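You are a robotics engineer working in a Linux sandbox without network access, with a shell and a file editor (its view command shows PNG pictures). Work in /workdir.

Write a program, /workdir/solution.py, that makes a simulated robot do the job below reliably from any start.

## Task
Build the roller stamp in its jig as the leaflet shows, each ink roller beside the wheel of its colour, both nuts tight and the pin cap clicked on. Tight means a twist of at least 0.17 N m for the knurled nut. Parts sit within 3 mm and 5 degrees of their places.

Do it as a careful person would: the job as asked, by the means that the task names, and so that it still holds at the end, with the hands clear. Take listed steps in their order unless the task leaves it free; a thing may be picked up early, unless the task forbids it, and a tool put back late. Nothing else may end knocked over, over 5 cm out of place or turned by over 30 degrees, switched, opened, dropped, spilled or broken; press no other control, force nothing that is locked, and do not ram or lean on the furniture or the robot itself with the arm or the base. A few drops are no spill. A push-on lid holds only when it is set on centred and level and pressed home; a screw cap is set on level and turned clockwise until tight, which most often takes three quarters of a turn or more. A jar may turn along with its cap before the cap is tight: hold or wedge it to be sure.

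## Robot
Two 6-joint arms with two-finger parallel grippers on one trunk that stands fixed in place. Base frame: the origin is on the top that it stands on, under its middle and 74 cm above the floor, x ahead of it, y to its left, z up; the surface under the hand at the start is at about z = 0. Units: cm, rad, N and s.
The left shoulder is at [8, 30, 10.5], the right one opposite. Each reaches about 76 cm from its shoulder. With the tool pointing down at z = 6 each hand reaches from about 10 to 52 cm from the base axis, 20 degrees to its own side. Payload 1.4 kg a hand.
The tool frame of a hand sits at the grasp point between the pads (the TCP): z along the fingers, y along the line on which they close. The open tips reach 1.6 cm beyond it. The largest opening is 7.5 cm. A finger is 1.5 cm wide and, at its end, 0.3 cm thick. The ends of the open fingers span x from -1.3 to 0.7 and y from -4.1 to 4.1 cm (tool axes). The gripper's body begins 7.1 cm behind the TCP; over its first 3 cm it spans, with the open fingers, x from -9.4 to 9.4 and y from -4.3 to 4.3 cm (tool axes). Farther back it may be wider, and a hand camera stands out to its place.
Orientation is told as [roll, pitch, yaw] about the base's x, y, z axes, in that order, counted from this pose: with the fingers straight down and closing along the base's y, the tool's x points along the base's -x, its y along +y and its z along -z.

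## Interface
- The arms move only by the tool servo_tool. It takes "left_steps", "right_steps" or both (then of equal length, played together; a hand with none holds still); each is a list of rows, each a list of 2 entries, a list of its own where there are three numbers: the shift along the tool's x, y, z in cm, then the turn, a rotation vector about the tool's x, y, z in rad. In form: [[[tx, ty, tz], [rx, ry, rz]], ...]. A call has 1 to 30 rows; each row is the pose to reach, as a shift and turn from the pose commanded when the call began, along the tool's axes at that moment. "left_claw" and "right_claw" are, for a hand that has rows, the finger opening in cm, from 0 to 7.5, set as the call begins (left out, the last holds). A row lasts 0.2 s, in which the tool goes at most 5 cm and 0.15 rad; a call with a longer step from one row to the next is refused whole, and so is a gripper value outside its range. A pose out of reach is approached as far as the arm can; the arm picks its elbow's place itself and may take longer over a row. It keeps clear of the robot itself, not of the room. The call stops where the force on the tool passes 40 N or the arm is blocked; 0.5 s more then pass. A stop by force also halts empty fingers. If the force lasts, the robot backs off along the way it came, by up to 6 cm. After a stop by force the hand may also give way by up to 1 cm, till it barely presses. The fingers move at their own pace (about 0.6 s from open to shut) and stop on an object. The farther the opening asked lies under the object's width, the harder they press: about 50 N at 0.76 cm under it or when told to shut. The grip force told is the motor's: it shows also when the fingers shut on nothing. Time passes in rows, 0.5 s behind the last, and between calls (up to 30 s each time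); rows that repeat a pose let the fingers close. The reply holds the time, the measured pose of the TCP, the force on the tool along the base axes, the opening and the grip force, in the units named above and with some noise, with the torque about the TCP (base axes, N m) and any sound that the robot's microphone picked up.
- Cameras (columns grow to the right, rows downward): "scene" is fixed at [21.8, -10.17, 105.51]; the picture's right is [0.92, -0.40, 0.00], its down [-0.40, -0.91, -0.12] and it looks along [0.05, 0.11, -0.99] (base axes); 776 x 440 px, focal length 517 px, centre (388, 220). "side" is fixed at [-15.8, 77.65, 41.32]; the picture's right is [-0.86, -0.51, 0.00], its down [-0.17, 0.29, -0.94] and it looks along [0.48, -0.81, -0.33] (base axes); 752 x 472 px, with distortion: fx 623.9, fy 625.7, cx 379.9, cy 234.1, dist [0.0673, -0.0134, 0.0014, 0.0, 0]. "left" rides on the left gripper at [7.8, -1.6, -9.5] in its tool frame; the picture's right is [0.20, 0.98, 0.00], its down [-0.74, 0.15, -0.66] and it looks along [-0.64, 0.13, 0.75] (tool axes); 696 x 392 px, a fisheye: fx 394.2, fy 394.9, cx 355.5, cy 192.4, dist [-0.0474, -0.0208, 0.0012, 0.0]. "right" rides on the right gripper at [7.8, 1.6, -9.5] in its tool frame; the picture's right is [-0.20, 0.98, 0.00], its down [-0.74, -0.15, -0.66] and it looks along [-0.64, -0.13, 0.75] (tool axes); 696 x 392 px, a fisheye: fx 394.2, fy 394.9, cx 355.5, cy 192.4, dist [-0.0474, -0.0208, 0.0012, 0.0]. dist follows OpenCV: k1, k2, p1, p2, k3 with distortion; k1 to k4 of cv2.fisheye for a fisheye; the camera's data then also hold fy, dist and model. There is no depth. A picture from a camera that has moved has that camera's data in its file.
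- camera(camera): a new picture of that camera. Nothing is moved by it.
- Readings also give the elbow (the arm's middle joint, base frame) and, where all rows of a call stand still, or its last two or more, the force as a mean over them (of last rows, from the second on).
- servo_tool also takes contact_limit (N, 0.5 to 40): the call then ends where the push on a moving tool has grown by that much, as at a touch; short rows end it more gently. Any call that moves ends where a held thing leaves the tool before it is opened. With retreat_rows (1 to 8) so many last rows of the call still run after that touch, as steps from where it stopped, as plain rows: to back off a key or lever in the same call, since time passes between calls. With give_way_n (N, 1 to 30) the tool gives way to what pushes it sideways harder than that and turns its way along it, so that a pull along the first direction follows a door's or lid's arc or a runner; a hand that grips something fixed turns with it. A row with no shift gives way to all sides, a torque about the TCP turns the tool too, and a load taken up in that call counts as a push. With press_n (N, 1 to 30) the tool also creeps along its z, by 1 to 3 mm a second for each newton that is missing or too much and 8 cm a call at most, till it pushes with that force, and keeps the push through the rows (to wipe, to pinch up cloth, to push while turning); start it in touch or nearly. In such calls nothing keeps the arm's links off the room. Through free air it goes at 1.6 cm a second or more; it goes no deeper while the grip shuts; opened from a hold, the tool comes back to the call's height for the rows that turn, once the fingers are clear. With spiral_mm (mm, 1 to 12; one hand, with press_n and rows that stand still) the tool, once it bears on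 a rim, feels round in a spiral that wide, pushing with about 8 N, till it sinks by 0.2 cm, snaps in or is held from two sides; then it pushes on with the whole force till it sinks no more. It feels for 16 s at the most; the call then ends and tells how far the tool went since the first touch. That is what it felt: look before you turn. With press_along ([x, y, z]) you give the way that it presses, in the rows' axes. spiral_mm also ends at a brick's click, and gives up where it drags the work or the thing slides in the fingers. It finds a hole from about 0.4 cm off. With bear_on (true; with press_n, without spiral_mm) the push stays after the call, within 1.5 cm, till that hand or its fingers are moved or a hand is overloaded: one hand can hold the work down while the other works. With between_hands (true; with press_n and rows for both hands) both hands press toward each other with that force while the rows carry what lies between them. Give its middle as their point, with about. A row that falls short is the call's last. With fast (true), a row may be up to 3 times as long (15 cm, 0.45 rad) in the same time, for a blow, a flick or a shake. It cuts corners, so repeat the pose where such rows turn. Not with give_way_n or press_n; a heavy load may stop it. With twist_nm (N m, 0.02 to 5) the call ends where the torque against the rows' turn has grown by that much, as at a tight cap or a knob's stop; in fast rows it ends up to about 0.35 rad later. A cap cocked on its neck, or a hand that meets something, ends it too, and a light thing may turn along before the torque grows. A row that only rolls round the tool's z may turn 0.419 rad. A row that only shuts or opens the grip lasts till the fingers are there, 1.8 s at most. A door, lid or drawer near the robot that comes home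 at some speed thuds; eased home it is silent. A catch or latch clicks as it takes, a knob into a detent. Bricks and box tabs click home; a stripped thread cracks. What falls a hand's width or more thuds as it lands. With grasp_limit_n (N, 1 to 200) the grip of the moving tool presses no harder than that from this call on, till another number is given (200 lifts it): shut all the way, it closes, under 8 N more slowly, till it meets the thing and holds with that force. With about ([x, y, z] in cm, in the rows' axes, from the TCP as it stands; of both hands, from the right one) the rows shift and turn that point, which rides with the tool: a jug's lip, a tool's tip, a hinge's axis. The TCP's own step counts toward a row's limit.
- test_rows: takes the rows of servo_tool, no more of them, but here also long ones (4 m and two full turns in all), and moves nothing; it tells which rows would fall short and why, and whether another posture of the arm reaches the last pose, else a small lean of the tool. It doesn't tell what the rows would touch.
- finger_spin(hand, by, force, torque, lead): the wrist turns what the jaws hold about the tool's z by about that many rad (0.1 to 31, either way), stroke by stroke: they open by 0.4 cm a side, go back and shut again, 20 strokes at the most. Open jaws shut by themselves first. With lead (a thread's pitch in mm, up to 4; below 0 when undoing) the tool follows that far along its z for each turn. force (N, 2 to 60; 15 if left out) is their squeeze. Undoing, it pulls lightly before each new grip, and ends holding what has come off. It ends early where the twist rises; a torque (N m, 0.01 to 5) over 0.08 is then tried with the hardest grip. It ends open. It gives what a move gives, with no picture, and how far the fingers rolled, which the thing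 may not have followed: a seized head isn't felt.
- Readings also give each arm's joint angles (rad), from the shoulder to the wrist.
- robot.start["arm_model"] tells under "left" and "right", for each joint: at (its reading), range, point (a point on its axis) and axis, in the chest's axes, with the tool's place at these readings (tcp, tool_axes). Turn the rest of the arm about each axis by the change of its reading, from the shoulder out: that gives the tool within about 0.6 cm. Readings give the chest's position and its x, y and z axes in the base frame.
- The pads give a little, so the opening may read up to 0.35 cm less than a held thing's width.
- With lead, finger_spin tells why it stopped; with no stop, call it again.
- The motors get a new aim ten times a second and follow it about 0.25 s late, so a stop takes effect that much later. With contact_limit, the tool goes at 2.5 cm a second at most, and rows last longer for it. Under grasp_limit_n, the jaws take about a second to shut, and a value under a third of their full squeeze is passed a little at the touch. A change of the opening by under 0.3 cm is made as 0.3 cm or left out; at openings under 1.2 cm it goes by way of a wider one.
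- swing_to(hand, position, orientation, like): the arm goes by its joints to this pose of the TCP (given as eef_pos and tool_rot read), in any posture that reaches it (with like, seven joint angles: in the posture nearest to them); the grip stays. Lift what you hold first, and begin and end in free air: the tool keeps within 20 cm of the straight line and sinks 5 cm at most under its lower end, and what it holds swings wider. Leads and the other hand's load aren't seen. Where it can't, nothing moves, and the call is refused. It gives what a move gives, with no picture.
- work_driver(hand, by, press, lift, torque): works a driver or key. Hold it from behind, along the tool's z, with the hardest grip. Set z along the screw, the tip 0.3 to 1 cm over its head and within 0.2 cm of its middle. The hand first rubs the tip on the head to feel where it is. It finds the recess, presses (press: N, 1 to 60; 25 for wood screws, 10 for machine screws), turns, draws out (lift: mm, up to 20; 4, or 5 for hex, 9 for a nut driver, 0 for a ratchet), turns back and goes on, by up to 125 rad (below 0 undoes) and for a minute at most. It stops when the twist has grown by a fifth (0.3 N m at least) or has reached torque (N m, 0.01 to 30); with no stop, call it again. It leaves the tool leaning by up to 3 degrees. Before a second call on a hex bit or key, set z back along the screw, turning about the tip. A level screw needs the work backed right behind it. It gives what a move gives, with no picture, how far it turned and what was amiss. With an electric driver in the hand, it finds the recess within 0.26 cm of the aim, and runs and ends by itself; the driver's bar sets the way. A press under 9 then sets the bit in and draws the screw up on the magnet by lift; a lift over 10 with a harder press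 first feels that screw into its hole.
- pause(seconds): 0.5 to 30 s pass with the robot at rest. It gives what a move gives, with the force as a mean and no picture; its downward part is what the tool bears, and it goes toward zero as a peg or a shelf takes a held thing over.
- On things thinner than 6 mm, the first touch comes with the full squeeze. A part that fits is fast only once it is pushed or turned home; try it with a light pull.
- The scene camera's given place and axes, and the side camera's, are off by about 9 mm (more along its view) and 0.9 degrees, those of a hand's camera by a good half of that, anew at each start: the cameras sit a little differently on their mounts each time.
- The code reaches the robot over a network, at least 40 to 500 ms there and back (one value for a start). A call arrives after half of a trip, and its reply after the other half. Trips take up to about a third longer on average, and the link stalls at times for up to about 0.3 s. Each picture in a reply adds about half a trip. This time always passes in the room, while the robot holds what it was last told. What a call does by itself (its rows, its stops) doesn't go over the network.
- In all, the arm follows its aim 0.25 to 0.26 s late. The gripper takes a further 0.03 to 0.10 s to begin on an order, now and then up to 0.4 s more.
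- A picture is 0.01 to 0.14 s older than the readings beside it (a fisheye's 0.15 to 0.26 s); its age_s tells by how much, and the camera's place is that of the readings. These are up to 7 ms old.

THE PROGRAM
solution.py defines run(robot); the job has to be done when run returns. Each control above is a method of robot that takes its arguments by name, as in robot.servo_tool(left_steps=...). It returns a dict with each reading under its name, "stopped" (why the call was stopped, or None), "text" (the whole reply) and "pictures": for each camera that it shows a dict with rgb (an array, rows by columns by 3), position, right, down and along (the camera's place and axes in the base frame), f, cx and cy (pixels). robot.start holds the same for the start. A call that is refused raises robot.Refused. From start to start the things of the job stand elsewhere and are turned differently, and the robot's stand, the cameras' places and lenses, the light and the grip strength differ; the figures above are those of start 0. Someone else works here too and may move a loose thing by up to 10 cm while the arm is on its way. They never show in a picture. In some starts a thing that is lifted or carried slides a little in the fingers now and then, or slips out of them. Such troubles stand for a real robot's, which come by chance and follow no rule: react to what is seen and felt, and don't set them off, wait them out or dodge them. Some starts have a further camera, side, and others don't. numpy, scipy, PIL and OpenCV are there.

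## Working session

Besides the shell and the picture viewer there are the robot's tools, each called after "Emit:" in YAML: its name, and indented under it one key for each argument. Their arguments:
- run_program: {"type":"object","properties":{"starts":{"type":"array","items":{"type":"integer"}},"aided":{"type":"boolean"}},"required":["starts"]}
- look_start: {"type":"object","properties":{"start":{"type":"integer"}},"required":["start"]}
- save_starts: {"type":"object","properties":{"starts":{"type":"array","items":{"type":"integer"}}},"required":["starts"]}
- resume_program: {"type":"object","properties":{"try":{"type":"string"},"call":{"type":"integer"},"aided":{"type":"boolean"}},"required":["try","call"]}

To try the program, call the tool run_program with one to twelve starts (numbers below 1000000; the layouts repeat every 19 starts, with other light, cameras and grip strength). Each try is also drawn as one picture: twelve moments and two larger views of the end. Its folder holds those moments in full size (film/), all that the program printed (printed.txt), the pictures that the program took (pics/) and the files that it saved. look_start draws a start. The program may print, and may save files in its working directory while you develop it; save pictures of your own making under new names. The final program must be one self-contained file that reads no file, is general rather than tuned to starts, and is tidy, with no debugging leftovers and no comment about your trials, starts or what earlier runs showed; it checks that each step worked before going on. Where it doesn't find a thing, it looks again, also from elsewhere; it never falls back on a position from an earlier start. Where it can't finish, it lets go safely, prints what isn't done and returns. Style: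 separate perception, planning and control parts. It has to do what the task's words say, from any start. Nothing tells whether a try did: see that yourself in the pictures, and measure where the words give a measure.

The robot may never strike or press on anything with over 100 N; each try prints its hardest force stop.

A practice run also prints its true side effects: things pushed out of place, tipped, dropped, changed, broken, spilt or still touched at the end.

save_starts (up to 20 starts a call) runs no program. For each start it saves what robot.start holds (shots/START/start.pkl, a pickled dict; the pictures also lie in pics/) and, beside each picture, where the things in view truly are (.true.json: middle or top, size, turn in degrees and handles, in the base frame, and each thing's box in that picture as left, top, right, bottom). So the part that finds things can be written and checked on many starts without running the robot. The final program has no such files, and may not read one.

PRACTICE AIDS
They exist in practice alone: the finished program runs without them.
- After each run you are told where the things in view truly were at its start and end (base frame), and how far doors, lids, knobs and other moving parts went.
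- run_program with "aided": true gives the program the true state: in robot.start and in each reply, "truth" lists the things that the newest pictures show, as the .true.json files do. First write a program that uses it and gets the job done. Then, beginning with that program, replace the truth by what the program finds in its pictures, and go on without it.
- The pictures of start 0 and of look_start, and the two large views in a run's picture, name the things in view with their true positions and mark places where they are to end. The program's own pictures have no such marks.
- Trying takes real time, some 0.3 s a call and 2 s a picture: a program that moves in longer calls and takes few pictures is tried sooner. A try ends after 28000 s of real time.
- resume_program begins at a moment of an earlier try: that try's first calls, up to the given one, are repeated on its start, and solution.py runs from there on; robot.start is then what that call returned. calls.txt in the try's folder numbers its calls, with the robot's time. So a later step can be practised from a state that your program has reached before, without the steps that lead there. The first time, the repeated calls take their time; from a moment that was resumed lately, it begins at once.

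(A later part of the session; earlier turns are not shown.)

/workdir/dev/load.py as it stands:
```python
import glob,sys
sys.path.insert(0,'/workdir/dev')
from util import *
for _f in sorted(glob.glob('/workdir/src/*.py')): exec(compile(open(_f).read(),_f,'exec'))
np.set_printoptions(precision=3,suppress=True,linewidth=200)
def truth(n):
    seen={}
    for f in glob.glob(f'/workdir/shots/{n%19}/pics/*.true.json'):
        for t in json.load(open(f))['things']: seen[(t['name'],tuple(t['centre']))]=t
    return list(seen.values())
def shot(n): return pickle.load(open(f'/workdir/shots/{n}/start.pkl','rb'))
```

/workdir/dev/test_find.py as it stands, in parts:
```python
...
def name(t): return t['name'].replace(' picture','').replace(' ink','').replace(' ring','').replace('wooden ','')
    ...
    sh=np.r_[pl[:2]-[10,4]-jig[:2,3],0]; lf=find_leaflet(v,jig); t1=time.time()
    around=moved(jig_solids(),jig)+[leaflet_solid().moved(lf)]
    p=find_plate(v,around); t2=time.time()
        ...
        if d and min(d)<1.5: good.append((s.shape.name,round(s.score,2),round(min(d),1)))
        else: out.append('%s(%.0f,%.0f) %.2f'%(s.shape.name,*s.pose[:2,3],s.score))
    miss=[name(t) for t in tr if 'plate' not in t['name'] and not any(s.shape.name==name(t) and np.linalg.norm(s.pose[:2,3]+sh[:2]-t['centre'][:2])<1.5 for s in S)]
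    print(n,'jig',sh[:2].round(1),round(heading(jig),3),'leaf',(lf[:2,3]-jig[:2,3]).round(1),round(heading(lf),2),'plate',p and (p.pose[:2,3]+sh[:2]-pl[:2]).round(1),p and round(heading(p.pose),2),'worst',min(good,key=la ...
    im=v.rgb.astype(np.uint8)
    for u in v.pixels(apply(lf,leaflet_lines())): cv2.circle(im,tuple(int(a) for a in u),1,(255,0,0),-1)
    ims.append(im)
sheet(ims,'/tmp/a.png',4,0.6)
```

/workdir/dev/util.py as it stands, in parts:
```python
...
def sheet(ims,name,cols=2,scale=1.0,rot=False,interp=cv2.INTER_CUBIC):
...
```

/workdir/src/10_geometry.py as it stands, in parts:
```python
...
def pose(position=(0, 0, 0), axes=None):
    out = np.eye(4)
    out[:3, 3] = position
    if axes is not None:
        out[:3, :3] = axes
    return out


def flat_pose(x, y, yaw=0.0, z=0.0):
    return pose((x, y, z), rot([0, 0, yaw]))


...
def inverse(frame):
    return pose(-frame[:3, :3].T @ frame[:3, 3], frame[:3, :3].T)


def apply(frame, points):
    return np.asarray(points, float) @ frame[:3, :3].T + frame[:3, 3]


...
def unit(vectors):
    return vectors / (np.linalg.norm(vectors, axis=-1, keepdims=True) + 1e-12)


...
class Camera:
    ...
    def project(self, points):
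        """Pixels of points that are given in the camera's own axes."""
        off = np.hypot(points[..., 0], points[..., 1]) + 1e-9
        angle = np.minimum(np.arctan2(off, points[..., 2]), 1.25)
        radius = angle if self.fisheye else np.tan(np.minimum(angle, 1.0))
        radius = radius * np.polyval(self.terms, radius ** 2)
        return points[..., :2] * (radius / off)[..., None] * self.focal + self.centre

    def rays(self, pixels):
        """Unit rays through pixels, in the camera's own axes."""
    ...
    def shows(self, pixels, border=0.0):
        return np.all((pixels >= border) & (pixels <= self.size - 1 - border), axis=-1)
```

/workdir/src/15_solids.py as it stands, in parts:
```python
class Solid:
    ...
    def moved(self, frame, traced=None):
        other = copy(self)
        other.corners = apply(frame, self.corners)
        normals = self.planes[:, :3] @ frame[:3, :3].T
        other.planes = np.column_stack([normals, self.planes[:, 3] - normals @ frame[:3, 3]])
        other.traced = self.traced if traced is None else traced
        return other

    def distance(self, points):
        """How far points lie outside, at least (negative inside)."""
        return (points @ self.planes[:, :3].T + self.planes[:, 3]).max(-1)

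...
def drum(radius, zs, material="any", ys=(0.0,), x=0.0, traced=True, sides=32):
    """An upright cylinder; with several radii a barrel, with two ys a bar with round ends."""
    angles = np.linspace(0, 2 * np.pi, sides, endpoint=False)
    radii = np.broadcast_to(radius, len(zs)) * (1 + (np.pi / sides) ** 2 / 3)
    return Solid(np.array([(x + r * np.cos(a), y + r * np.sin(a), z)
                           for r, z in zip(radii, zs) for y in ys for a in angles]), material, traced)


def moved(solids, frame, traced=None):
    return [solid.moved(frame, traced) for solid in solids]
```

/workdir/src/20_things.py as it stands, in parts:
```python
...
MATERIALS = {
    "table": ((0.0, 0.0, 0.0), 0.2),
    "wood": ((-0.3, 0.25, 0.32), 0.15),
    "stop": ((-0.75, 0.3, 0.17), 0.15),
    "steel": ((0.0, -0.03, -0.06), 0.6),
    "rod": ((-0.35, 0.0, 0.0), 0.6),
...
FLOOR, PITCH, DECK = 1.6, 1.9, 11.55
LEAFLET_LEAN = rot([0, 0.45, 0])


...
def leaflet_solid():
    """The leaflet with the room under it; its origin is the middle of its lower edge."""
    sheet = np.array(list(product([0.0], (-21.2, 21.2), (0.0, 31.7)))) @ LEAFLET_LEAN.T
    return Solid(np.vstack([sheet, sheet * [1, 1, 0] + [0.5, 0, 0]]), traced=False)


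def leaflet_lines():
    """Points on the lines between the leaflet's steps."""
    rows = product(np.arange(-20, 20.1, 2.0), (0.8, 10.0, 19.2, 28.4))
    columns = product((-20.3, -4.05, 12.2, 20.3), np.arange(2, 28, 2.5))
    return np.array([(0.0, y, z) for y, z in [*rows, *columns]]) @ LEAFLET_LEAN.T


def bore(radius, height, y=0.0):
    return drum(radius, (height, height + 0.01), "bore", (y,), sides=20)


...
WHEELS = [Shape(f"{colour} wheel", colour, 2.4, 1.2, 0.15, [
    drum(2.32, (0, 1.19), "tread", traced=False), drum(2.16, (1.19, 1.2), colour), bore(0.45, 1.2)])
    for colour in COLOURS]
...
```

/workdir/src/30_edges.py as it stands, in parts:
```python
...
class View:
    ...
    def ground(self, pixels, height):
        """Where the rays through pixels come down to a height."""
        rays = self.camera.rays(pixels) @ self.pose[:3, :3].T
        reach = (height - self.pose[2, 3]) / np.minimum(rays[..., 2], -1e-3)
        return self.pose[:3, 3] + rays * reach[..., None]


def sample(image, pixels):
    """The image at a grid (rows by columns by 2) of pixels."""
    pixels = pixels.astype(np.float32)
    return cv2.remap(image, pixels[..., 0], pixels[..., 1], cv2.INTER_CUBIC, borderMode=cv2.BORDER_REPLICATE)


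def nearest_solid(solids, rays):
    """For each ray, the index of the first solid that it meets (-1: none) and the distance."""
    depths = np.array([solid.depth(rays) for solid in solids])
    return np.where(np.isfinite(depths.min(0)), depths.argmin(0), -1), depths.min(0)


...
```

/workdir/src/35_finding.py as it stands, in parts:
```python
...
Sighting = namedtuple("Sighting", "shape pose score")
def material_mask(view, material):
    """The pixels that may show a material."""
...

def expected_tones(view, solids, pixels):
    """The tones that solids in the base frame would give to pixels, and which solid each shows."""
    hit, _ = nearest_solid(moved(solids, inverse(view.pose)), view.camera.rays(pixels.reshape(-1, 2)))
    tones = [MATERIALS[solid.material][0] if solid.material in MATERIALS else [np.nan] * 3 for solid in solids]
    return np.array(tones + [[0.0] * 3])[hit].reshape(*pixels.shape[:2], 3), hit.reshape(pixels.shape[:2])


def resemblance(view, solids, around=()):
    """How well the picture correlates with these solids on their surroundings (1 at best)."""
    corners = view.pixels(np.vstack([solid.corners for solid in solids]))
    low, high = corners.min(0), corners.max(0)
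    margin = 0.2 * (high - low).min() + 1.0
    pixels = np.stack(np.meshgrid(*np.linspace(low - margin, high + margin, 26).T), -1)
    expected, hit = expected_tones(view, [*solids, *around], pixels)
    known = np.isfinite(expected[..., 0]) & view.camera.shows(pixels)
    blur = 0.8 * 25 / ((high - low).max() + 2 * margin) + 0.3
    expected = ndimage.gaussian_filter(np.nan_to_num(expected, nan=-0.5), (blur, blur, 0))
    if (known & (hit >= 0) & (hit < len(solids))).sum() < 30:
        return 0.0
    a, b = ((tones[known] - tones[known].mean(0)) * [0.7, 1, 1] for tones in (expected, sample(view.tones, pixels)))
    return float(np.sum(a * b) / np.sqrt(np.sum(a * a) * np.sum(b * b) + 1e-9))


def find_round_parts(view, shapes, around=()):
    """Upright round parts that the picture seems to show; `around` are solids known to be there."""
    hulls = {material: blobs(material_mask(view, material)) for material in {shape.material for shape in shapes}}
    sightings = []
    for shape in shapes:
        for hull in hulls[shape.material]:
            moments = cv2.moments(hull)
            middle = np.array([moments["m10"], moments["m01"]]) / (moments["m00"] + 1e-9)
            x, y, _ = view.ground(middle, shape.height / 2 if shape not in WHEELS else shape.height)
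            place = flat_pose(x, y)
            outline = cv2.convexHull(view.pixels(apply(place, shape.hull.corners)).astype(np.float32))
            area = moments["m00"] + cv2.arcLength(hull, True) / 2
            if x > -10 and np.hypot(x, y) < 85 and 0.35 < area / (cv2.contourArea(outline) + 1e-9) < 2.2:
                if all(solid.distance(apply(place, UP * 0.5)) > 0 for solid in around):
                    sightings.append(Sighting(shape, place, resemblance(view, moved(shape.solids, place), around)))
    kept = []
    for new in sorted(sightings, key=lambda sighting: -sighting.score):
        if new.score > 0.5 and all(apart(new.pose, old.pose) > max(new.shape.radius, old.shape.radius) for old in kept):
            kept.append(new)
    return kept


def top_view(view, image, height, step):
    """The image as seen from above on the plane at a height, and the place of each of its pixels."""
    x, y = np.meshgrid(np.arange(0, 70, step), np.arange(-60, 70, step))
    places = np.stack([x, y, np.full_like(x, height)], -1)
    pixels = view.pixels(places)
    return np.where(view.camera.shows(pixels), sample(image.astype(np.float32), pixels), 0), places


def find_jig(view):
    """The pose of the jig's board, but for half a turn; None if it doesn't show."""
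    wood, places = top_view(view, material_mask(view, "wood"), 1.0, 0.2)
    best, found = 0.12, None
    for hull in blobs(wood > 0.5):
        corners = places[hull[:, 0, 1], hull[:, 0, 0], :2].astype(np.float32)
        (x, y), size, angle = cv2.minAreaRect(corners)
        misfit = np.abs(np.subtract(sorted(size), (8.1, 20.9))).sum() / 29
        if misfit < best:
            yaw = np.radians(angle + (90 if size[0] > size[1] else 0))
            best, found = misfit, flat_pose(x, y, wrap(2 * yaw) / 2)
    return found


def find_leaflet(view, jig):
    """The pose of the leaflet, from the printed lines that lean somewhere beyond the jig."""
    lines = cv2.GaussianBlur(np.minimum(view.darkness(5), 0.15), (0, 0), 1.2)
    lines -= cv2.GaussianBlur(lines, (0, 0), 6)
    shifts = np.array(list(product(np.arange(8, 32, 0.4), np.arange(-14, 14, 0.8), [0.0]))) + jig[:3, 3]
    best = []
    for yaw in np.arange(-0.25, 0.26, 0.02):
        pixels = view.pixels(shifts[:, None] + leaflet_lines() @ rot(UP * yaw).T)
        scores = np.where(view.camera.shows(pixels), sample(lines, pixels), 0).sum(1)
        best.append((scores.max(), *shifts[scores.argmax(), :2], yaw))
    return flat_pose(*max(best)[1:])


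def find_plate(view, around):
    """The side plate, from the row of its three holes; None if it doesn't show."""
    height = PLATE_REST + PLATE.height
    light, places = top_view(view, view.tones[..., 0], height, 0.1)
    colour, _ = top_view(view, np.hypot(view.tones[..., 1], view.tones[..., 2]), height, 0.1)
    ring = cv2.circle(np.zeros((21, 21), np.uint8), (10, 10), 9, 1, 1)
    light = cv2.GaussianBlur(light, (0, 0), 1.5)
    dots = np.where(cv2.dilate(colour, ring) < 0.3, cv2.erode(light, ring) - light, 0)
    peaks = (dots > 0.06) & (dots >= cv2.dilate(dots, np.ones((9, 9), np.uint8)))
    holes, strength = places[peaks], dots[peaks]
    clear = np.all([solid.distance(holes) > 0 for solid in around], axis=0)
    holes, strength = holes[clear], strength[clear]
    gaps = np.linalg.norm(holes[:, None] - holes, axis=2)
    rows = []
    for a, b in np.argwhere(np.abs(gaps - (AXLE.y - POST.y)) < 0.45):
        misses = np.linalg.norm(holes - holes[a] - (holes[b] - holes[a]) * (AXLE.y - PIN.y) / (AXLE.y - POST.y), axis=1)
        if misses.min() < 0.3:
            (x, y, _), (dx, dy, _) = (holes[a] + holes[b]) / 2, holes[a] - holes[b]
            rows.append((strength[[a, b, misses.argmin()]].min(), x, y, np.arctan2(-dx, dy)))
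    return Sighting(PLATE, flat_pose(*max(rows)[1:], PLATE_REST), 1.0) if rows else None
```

View /tmp/a.png

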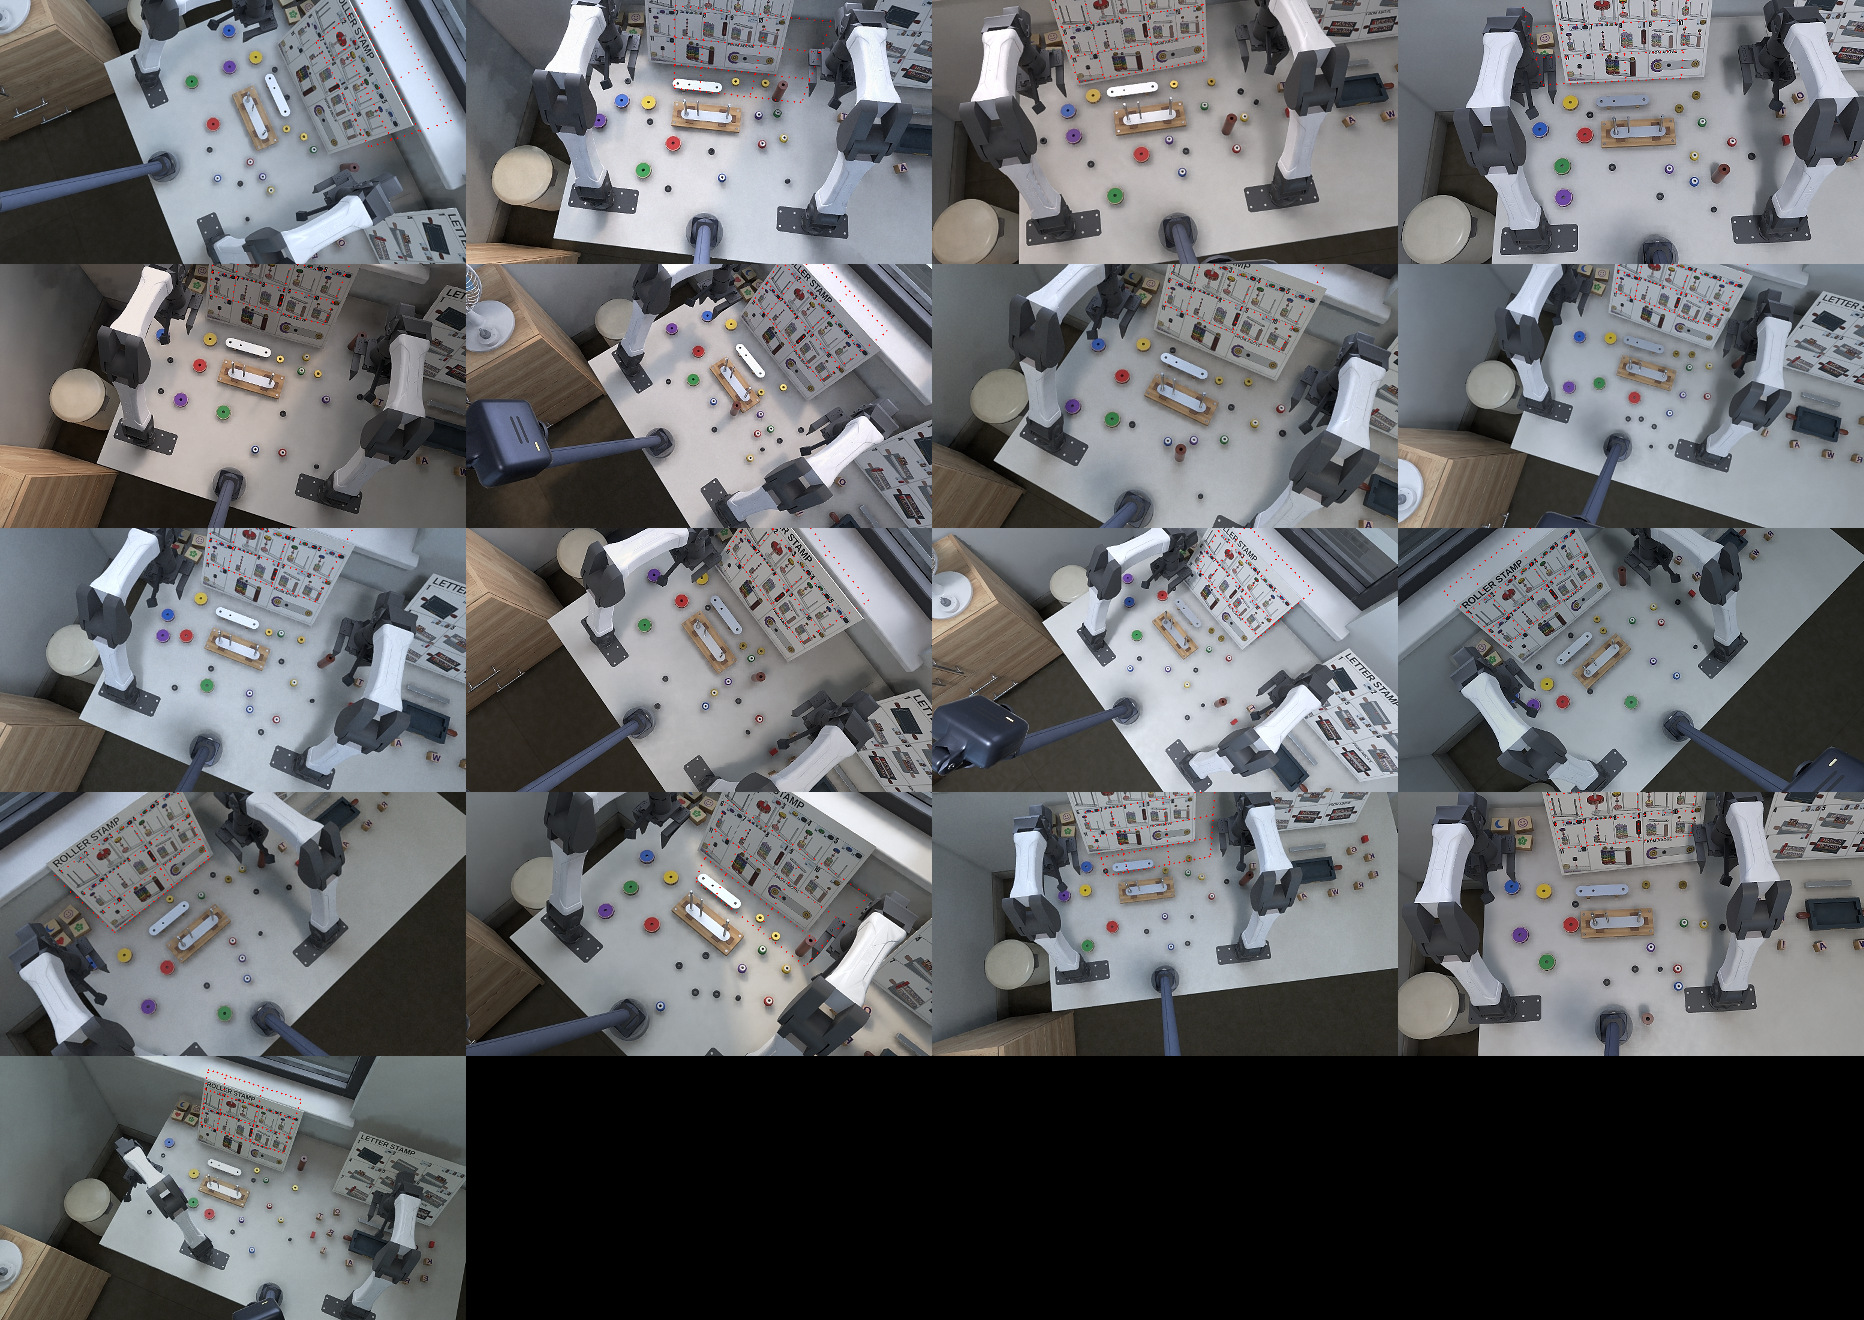

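```bash
cd /workdir && python3 - <<'E'
p='/workdir/src/35_finding.py'; s=open(p).read()
a=s.index('def resemblance'); b=s.index('def find_round_parts')
s=s[:a]+'''def resemblance(view, solids, around=(), slack=0.1):
    """How well the picture correlates with these solids on their surroundings (1 at best), and
    at which shift in pixels; `slack` is the largest shift tried, as a share of their size."""
    corners = view.pixels(np.vstack([solid.corners for solid in solids]))
    low, high = corners.min(0), corners.max(0)
    size = (high - low).min()
    xs, ys = np.linspace(low - 0.2 * size - 1, high + 0.2 * size + 1, 26).T
    pixels = np.stack(np.meshgrid(xs, ys), -1)
    expected, hit = expected_tones(view, [*solids, *around], pixels)
    known = np.isfinite(expected[..., 0]) & view.camera.shows(pixels)
    if (known & (hit >= 0) & (hit < len(solids))).sum() < 30:
        return 0.0, np.zeros(2)
    expected, cell = np.nan_to_num(expected, nan=-0.5), np.array([ys[1] - ys[0], xs[1] - xs[0]])
    expected = np.dstack([ndimage.gaussian_filter(expected[..., k], blur / cell + 0.3)
                          for k, blur in enumerate((0.5, 1.1, 1.1))])
    shifts = np.array(list(product(np.linspace(-1, 1, 5), repeat=2))) * slack * size
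    a, b = expected[known], sample(view.tones, pixels[known] + shifts[:, None])
    a, b = ((tones - tones.mean(-2, keepdims=True)) * [0.5, 1, 1] for tones in (a, b))
    scores = np.sum(a * b, axis=(1, 2)) / np.sqrt(np.sum(a * a) * np.sum(b * b, axis=(1, 2)) + 1e-9)
    return float(scores.max()), shifts[scores.argmax()]


'''+s[b:]
s=s.replace('''            x, y, _ = view.ground(middle, shape.height / 2 if shape not in WHEELS else shape.height)
            place = flat_pose(x, y)
''','''            height = shape.height if shape in WHEELS else shape.height / 2
            x, y, _ = view.ground(middle, height)
            place = flat_pose(x, y)
''').replace('''                    sightings.append(Sighting(shape, place, resemblance(view, moved(shape.solids, place), around)))
''','''                    score, shift = resemblance(view, moved(shape.solids, place), around, 0.16)
                    sightings.append(Sighting(shape, flat_pose(*view.ground(middle + shift, height)[:2]), score))
''').replace("new.score > 0.5","new.score > 0.6")
a=s.index('def find_jig'); b=s.index('def find_plate')
s=s[:a]+'''def find_jig(view):
    """The pose of the jig's wooden board, but for half a turn; None if it doesn't show."""
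    wood, places = top_view(view, material_mask(view, "wood"), 1.0, 0.3)
    clear, _ = top_view(view, view.tones[..., 0] > -0.85, 1.0, 0.3)
    grid = np.stack(np.meshgrid(*[np.arange(-45, 46) * 0.3] * 2, [0.0]), -1)[:, :, 0]
    best = []
    for yaw in np.arange(-np.pi / 2, np.pi / 2, 0.04):
        x, y, _ = np.abs(np.moveaxis(grid @ rot(UP * yaw), -1, 0))
        board, rim = (x < 4.0) & (y < 10.5), (x < 5.5) & (y < 12.0)
        sign = np.where(board, (x > 2.8) | (y > 9.0), -1.0 * rim).astype(np.float32)
        scores = cv2.filter2D(clear * (2 * wood - 1), -1, sign, borderType=cv2.BORDER_CONSTANT)
        shown = cv2.filter2D(wood, -1, np.maximum(sign, 0), borderType=cv2.BORDER_CONSTANT) / np.maximum(sign, 0).sum()
        scores = np.where(shown > 0.35, scores / np.abs(sign).sum(), 0)
        best.append((scores.max(), *places.reshape(-1, 3)[scores.argmax(), :2], yaw))
    return flat_pose(*max(best)[1:]) if max(best)[0] > 0.4 else None


def find_leaflet(view, jig):
    """The pose of the leaflet: the lowest line of its print is the first long one beyond the jig."""
    grid = np.stack(np.meshgrid(np.arange(8, 36, 0.1), np.arange(-40, 40, 0.25), [0.7]), -1)[:, :, 0]
    lines = []
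    for yaw in np.arange(-0.3, 0.3, 0.01):
        frame = flat_pose(*jig[:2, 3], yaw)
        light = sample(view.tones[..., 0], view.pixels(apply(frame, grid)))
        ridge = ndimage.gaussian_filter(light, (3.0, 2.0), order=(0, 2)) / 0.002
        cover = ndimage.uniform_filter1d(np.clip(ridge, -0.3, 1), 163, axis=0, mode="constant")
        lines += [(cover[row, k], frame @ flat_pose(grid[row, k, 0] - 0.35, grid[row, k, 1]))
                  for k, row in enumerate(cover.argmax(0))]
    strongest = max(cover for cover, _ in lines)
    first = min(frame[0, 3] for cover, frame in lines if cover > 0.72 * strongest)
    return max((line for line in lines if line[1][0, 3] < first + 2.0), key=lambda line: line[0])[1]


'''+s[b:]
open(p,'w').write(s)
p='/workdir/src/20_things.py'; s=open(p).read()
a=s.index('def leaflet_lines'); b=s.index('def bore'); s=s[:a]+s[b:]
s=s.replace('LEAFLET_LEAN = rot([0, 0.45, 0])\n','').replace('LEAFLET_LEAN.T','rot([0, 0.45, 0]).T')
open(p,'w').write(s)
p='/workdir/dev/test_find.py'; s=open(p).read()
s=s.replace("for u in v.pixels(apply(lf,leaflet_lines())): cv2.circle(im,tuple(int(a) for a in u),1,(255,0,0),-1)","cv2.polylines(im,[v.pixels(apply(lf,leaflet_solid().corners[[0,1,3,2]])).astype(np.int32)],True,(255,0,0),2)")
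s=s.replace("out.append('%s(%.0f,%.0f) %.2f'%(s.shape.name,*s.pose[:2,3],s.score))","out.append('%s(%.0f,%.0f)%.0f'%(s.shape.name[:5],*s.pose[:2,3],100*s.score))")
s=s.replace("min(good,key=lambda g:g[1]),","*min(good,key=lambda g:g[1])[:2],").replace(",'\\n    ',out,'%.1f %.1f %.1f'%(t1-t0,t2-t1,time.time()-t2))",",*out)").replace("sheet(ims,'/tmp/a.png',4,0.6)","sheet(ims,'/tmp/a.png',5,0.42)")
open(p,'w').write(s)
E
time python3 dev/test_find.py $(seq 0 18)
```

```text
0 jig [-1.7  0. ] -0.011 leaf [8.3 7.8] -0.03 plate [ 22.5 -60.6] 3.08 worst grip 0.73 0.6 MISS ['yellow wheel', 'spacer', 'spacer'] pin c(20,-27)97 nut(57,-15)79 pin c(79,-18)72 pin c(79,-7)70 red w(75,16)70 pin c(14,52)66 pin c(60,-26)63 pin c(79,22)62 space(79,-14)61
1 jig [-1.1  0.9] 0.029 leaf [11.4 11.7] 0.02 plate [-0.4  0.5] 0.02 worst grip 0.68 1.0 MISS [] pin c(26,-21)95 pin c(71,-14)83 nut(58,-18)79 pin c(57,-10)76 nut(48,-13)72
2 jig [-0.5  0.3] -0.011 leaf [12.1 -7.6] -0.01 plate [ 0.1 -0. ] 0.0 worst purple wheel 0.69 0.7 MISS ['spacer'] pin c(17,-23)95 pin c(57,20)91 pin c(72,26)77 pin c(61,24)75 space(56,-56)63 space(49,-30)62
3 jig [-1.1  1.2] -0.011 leaf [15.2  1.7] 0.06 plate [0.2 0.2] 0.0 worst blue roller 0.8 0.4 MISS [] pin c(36,-31)95 nut(45,-19)84 pin c(64,-34)78 pin c(-0,42)72 nut(45,-7)72 pin c(7,-38)63
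4 jig [2.2 0. ] -0.011 leaf [15.9 -0.5] 0.0 plate [26.7  8.5] -0.14 worst grip 0.79 1.1 MISS [] nut(39,-9)91 nut(43,-15)89 pin c(10,-16)87 red r(28,-38)62
5 jig [-1.1  0.3] -0.011 leaf [ 8.1 -2.6] 0.02 plate [ 15.6 -38.8] 0.99 worst green roller 0.77 0.5 MISS ['yellow wheel', 'yellow roller', 'blue wheel', 'spacer', 'grip'] pin c(14,-25)90 space(82,-19)73 nut(43,-18)64
6 jig [0.7 1.5] 0.029 leaf [17.1  1. ] 0.0 plate [-0.1  0.2] 0.02 worst grip 0.7 1.2 MISS [] pin c(28,-23)93 pin c(70,-47)73 nut(39,-6)73 nut(47,-9)61
7 jig [-0.2 -0.3] -0.011 leaf [17.6 -2.4] 0.02 plate [0.2 0.2] 0.01 worst grip 0.77 0.4 MISS [] pin c(12,-14)96 nut(49,-12)85 nut(45,-4)83 pin c(61,-30)69 red r(21,-3)62 space(49,-27)61
8 jig [ 0.2 -0.2] -0.011 leaf [16.5 -0.2] -0.07 plate [0.  0.1] 0.0 worst blue roller 0.75 0.3 MISS ['grip'] pin c(3,-11)97 nut(41,-16)95 nut(39,-10)94 pin c(64,-54)69 green(56,27)63
9 jig [ 1.3 -1.8] -0.011 leaf [16.2 -0.4] -0.01 plate [-0.2 -0.1] 0.0 worst grip 0.75 0.6 MISS [] pin c(26,-24)95 nut(44,-14)85 nut(42,-3)83
10 jig [-0.5 -0.4] -0.011 leaf [ 8.3 10.9] -0.01 plate [21.7 14.1] -3.07 worst green roller 0.81 0.3 MISS ['yellow wheel', 'spacer', 'blue wheel'] nut(47,-4)87 pin c(27,-23)86 nut(55,-10)74 pin c(67,-5)71 red w(73,21)67 red r(31,-34)65 pin c(43,13)64 pin c(76,26)61
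11 jig [ 1.6 -0.2] -0.011 leaf [11.8  7.5] 0.02 plate [0.1 0.3] 0.01 worst grip 0.8 0.7 MISS ['yellow wheel', 'spacer'] pin c(23,-16)94 pin c(68,1)85 nut(54,-5)80 pin c(68,-47)75 space(79,-5)75 pin c(79,5)74 red r(30,-19)66 pin c(65,-51)63 space(18,54)62
12 jig [1.9 0.9] -0.011 leaf [17.3 -0.2] -0.04 plate [-0.1 -0.1] -0.01 worst purple wheel 0.67 0.7 MISS ['blue wheel'] nut(40,-6)90 nut(44,-7)85 pin c(13,-25)84 red r(28,-39)72 pin c(28,3)63
13 jig [-1.4  0.5] 0.069 leaf [15.4 -6.4] 0.02 plate None None worst green wheel 0.61 0.8 MISS ['spacer'] pin c(10,2)94 nut(47,3)93 nut(47,13)92 pin c(57,37)80 pin c(70,42)72 pin c(60,41)72 red r(32,-20)70 green(64,50)64
14 jig [ 0.1 -0.8] -0.011 leaf [ 8.  -7.4] -0.02 plate [15.5 33.7] 2.68 worst grip 0.67 0.5 MISS ['green roller', 'blue wheel', 'spacer'] pin c(20,-16)97 pin c(58,14)87 pin c(71,19)84 pin c(61,18)79 nut(42,-21)78 pin c(82,-19)78 space(30,-2)77 pin c(82,-9)77 space(30,3)76 red w(78,5)74 yello(80,-2)66 space(18,-51)65 space(80,-23)63 green(62,27)61 red r(62,34)60
15 jig [ 1.3 -2.1] -0.011 leaf [16.2 -1. ] 0.0 plate [-0.   0.4] 0.01 worst grip 0.63 0.7 MISS [] pin c(22,-15)96 space(37,-52)71 nut(43,-12)70 pin c(70,-43)68 nut(44,-5)67 pin c(58,-24)66 space(7,-19)61
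16 jig [-1.1 -0.3] -0.011 leaf [16.7 -1.2] -0.01 plate [ 0.2 -0. ] -0.02 worst grip 0.73 0.3 MISS [] pin c(23,-13)96 nut(46,-15)91 nut(42,-5)90 green(63,31)66
17 jig [ 1.4 -2.3] -0.011 leaf [16.9 -8.1] 0.07 plate [0.1 0.2] 0.02 worst purple roller 0.82 0.9 MISS ['grip'] nut(39,-20)91 nut(39,-9)90 pin c(14,-12)84 pin c(-0,-8)78 space(23,8)75 pin c(61,19)72 pin c(63,-51)68 pin c(23,-0)67 pin c(51,17)65 green(55,29)64 space(45,-26)64
18 jig [-2.   1.8] -0.011 leaf [17.5 -0.9] -0.02 plate [ 0.5 -0.1] -0.01 worst grip 0.7 0.9 MISS ['purple wheel'] pin c(26,-2)94 pin c(71,-16)78 red r(45,-57)69 nut(49,3)64 red r(31,-11)62 pin c(61,-15)61
real	0m47.673s
user	0m46.100s
sys	0m2.035s
```

View /tmp/a.png

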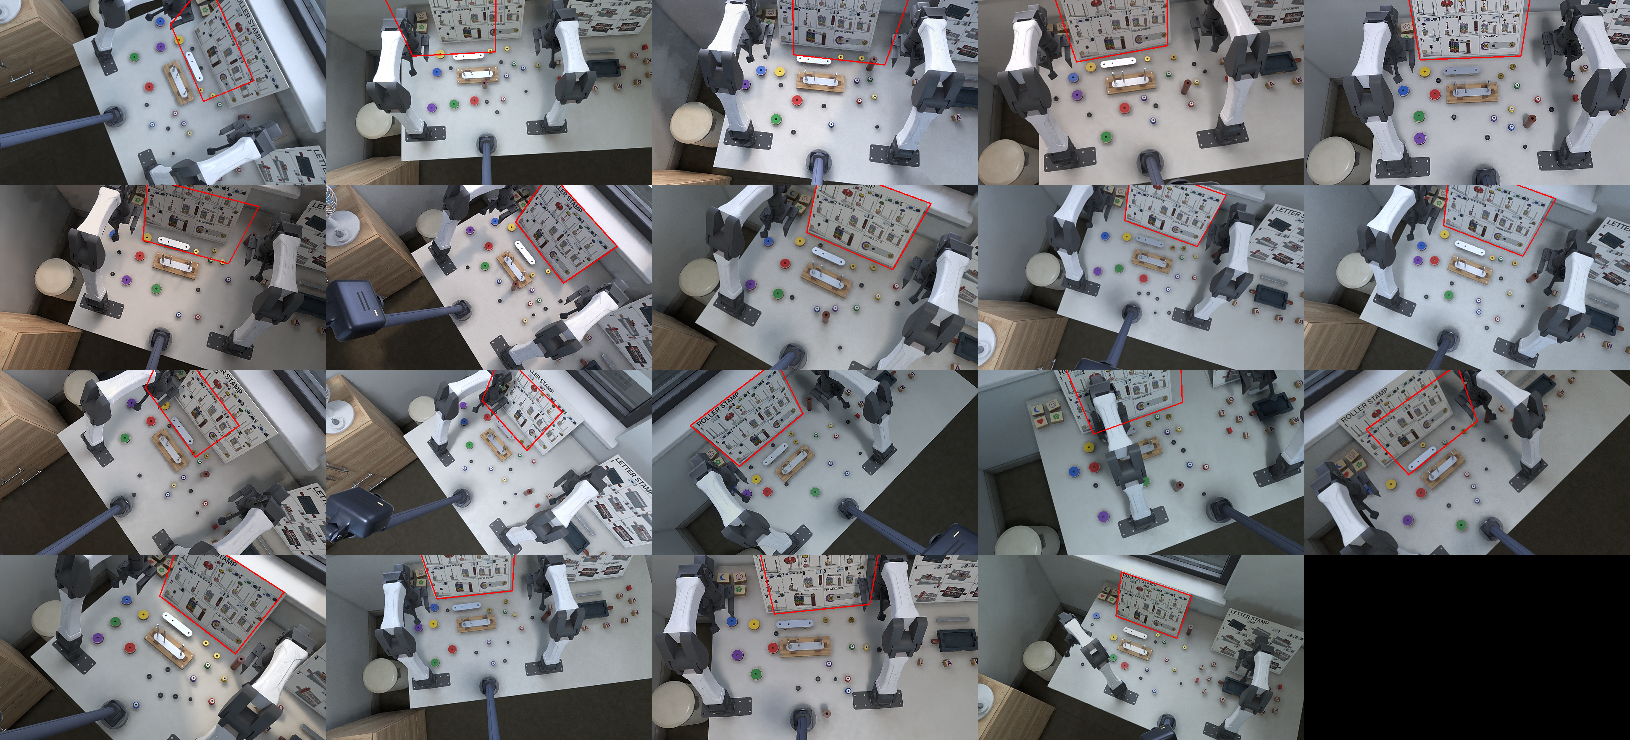

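```bash
cd /workdir && python3 - <<'E'
p='/workdir/src/35_finding.py'; s=open(p).read()
a=s.index('        cover = ndimage.uniform_filter1d'); b=s.index('def find_plate')
s=s[:a]+'''        quarters = ndimage.uniform_filter1d(np.clip(ridge, -0.3, 1), 40, axis=0, mode="constant")
        quarters = np.array([np.roll(quarters, shift, axis=0) for shift in (-61, -20, 20, 61)])
        cover = (quarters.mean(0) + quarters.min(0)) / 2
        lines += [(cover[row, k], frame @ flat_pose(grid[row, k, 0] - 0.35, grid[row, k, 1]))
                  for k, row in enumerate(cover.argmax(0))]
    strongest = max(cover for cover, _ in lines)
    first = min(frame[0, 3] for cover, frame in lines if cover > 0.72 * strongest)
    return max((line for line in lines if line[1][0, 3] < first + 2.0), key=lambda line: line[0])[1]


'''+s[b:]
s=s.replace('''def find_round_parts(''','''def in_sight(view, points, around):
    """Whether points within the robot's reach show in the picture, past the solids around."""
    local = apply(inverse(view.pose), points)
    _, depth = nearest_solid(moved(around, inverse(view.pose)), unit(local))
    near = (points[:, 0] > -10) & (np.hypot(points[:, 0], np.abs(points[:, 1]) - 30) < 75)
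    return near & view.camera.shows(view.camera.project(local)) & (depth > np.linalg.norm(local, axis=1))


def find_round_parts(''')
s=s.replace('''            if x > -10 and np.hypot(x, y) < 85 and 0.35 < area / (cv2.contourArea(outline) + 1e-9) < 2.2:
                if all(solid.distance(apply(place, UP * 0.5)) > 0 for solid in around):
''','''            if 0.35 < area / (cv2.contourArea(outline) + 1e-9) < 2.2:
                if in_sight(view, np.array([[x, y, height]]), around)[0]:
''')
s=s.replace("clear = np.all([solid.distance(holes) > 0 for solid in around], axis=0)","clear = in_sight(view, holes + UP * 0.2, around)")
a=s.index('def expected_tones'); b=s.index('def resemblance')
s=s[:a]+'''def expected_tones(view, solids, pixels):
    """The tones that solids in the base frame would give to a grid of pixels (nan where they could
    be anything), as bright as they show within their range; and which solid each pixel shows."""
    hit, _ = nearest_solid(moved(solids, inverse(view.pose)), view.camera.rays(pixels.reshape(-1, 2)))
    hit, light = hit.reshape(pixels.shape[:2]), sample(view.tones[..., 0], pixels)
    tones = np.zeros((*hit.shape, 3))
    for k in np.unique(hit[hit >= 0]):
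        tone, spread = MATERIALS.get(solids[k].material, ([np.nan] * 3, 0.0))
        tones[hit == k] = np.clip(light[hit == k].mean(), tone[0] - spread, tone[0] + spread), *tone[1:]
    return tones, hit


'''+s[b:]
open(p,'w').write(s)
p='/workdir/src/20_things.py'; s=open(p).read()
s=s.replace('''def bore(''','''def stand_solids():
    """The robot's mast and the feet of its arms, in the base frame."""
    solids = [drum(5.6, (0, 5.0), traced=False, sides=12), drum(4.2, (5.0, 30.0), x=-1.0, traced=False, sides=12)]
    for y in (-30.0, 30.0):
        solids += [box((2.3, 9.7), (y - 10.2, y + 10.2), (0, 0.6), traced=False),
                   drum(4.8, (0, 14.0), ys=(y,), x=6.0, traced=False, sides=12)]
    return solids


def bore(''')
open(p,'w').write(s)
p='/workdir/dev/test_find.py'; s=open(p).read()
s=s.replace("+[leaflet_solid().moved(lf)]","+[leaflet_solid().moved(lf)]+stand_solids()").replace("100*s.score))","100*s.score))")
open(p,'w').write(s)
E
time python3 dev/test_find.py $(seq 0 18)
```

```text
0 jig [-1.7  0. ] -0.011 leaf [17.  -0.2] -0.01 plate [0.3 0.2] 0.0 worst purple roller 0.67 0.6 MISS [] pin c(20,-27)97 nut(44,-5)94 nut(48,-9)91 pin c(69,-48)75 pin c(44,3)71 pin c(69,-59)66 pin c(14,52)66 green(63,32)63 pin c(60,-26)63
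1 jig [-1.1  0.9] 0.029 leaf [17.4 -2.5] 0.03 plate [-0.4  0.5] 0.02 worst grip 0.74 1.0 MISS [] pin c(26,-21)95 nut(48,-13)80 nut(47,-5)80 red r(47,-84)75 green(61,30)61 nut(32,-83)60
2 jig [-0.5  0.3] -0.011 leaf [16.5  0. ] 0.0 plate [ 0.1 -0. ] 0.0 worst purple wheel 0.68 0.7 MISS ['spacer'] pin c(17,-23)95 nut(48,-5)74 nut(48,-15)74 space(56,-56)62 space(49,-30)62 pin c(46,-1)60
3 jig [-1.1  1.2] -0.011 leaf [15.2  1.7] 0.06 plate [0.2 0.2] 0.0 worst blue roller 0.75 0.4 MISS [] pin c(36,-31)95 nut(45,-19)84 nut(46,-7)79 pin c(64,-34)78 pin c(-0,42)72
4 jig [2.2 0. ] -0.011 leaf [15.9 -0.5] 0.0 plate [ 19.4 -43.9] -2.32 worst grip 0.77 1.1 MISS [] nut(39,-9)92 nut(43,-15)90 pin c(10,-16)86 red r(28,-38)61 pin c(68,-62)60
5 jig [-1.1  0.3] -0.011 leaf [ 8.1 -2.3] 0.02 plate [ 15.6 -38.8] 0.99 worst green roller 0.78 0.5 MISS ['yellow wheel', 'yellow roller', 'blue wheel', 'spacer', 'grip'] pin c(14,-25)90 nut(44,-18)69
6 jig [0.7 1.5] 0.029 leaf [17.1  1. ] 0.0 plate [-0.1  0.2] 0.02 worst blue wheel 0.76 0.7 MISS ['grip'] pin c(28,-23)93 nut(39,-6)76 pin c(70,-47)73 grip(28,-6)72 space(42,4)72 nut(47,-9)70 pin c(29,3)63
7 jig [-0.2 -0.3] -0.011 leaf [17.6 -2.4] 0.02 plate [0.2 0.2] 0.01 worst grip 0.77 0.4 MISS [] pin c(12,-14)96 nut(49,-12)85 nut(45,-4)85 pin c(61,-30)69 red r(21,-3)67
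8 jig [ 0.2 -0.2] -0.011 leaf [16.5 -0.2] -0.07 plate [0.  0.1] 0.0 worst blue roller 0.66 0.3 MISS ['grip'] pin c(3,-11)97 nut(41,-16)96 nut(39,-10)95 nut(34,-82)78 pin c(64,-54)69 pin c(63,-67)68 pin c(63,-64)65 green(56,27)64
9 jig [ 1.3 -1.8] -0.011 leaf [16.2 -0.4] -0.01 plate [-0.2 -0.1] 0.0 worst grip 0.75 0.6 MISS [] pin c(26,-24)95 nut(42,-3)90 nut(44,-14)88 pin c(67,-59)67 pin c(67,-55)62
10 jig [-0.5 -0.4] -0.011 leaf [16.6 -1. ] 0.0 plate [0. 0.] 0.0 worst yellow wheel 0.69 0.9 MISS ['spacer', 'blue wheel'] nut(43,1)92 nut(47,-4)88 pin c(27,-23)86 red r(31,-34)65 pin c(67,-55)63 pin c(56,-66)61 green(61,37)61
11 jig [ 1.6 -0.2] -0.011 leaf [17.3 -1.6] -0.02 plate [0.1 0.3] 0.01 worst purple roller 0.73 0.7 MISS ['yellow wheel', 'spacer'] nut(46,6)95 pin c(23,-16)94 nut(46,0)94 pin c(68,-57)79 pin c(68,-60)76 pin c(68,-47)74 red r(30,-19)70 pin c(65,-51)63 space(18,54)62 red r(29,-28)61
12 jig [1.9 0.9] -0.011 leaf [17.3 -0.2] -0.04 plate [-0.1 -0.1] -0.01 worst purple wheel 0.67 0.7 MISS ['blue wheel'] nut(40,-6)90 nut(45,-7)86 pin c(13,-25)84 red r(28,-39)73 pin c(28,3)69 space(17,-52)60
13 jig [-1.4  0.5] 0.069 leaf [15.4 -7.2] 0.02 plate None None worst green wheel 0.61 0.8 MISS ['spacer'] nut(47,3)94 pin c(10,2)94 nut(47,13)93 pin c(57,37)85 red r(64,58)73 pin c(70,42)72 pin c(60,41)72 red r(31,-20)71 green(64,50)67 red r(16,11)62 space(33,-38)61
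14 jig [ 0.1 -0.8] -0.011 leaf [17.6 -1.9] -0.01 plate [0.1 0.1] 0.0 worst purple roller 0.67 0.5 MISS ['blue wheel'] pin c(20,-16)97 nut(42,-21)92 space(30,-2)81 space(30,3)81 nut(29,-88)80 nut(49,-1)79 space(18,-51)65 green(62,27)63 red r(62,34)62
15 jig [ 1.3 -2.1] -0.011 leaf [16.2 -1. ] 0.0 plate [-0.   0.4] 0.01 worst grip 0.65 0.7 MISS [] pin c(22,-15)96 nut(43,-12)77 nut(44,-5)74 space(37,-52)71 space(7,-19)70 pin c(70,-43)68 pin c(58,-24)66 space(22,63)60
16 jig [-1.1 -0.3] -0.011 leaf [16.7 -1.2] -0.01 plate [ 0.2 -0. ] -0.02 worst grip 0.72 0.3 MISS [] pin c(23,-13)96 nut(46,-15)92 nut(42,-5)90 red r(45,-84)76 green(63,31)68 nut(30,-83)63
17 jig [ 1.4 -2.3] -0.011 leaf [16.9 -8.1] 0.07 plate [0.1 0.2] 0.02 worst blue roller 0.85 0.9 MISS ['grip'] nut(39,-20)93 nut(39,-9)90 pin c(14,-12)84 space(23,8)81 pin c(-0,-8)78 pin c(23,-0)74 pin c(61,19)72 pin c(63,-51)68 green(55,29)66 pin c(51,17)65 space(45,-26)63 pin c(63,-65)62
18 jig [-2.   1.8] -0.011 leaf [17.5 -0.9] -0.02 plate [ 0.5 -0.1] -0.01 worst purple roller 0.69 0.9 MISS ['purple wheel'] pin c(26,-2)94 pin c(71,-16)78 nut(49,3)72 red r(45,-57)69 nut(50,21)67 red r(65,66)63 red r(31,-11)63 pin c(61,-15)61
real	0m53.317s
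user	0m51.448s
sys	0m2.105s
```

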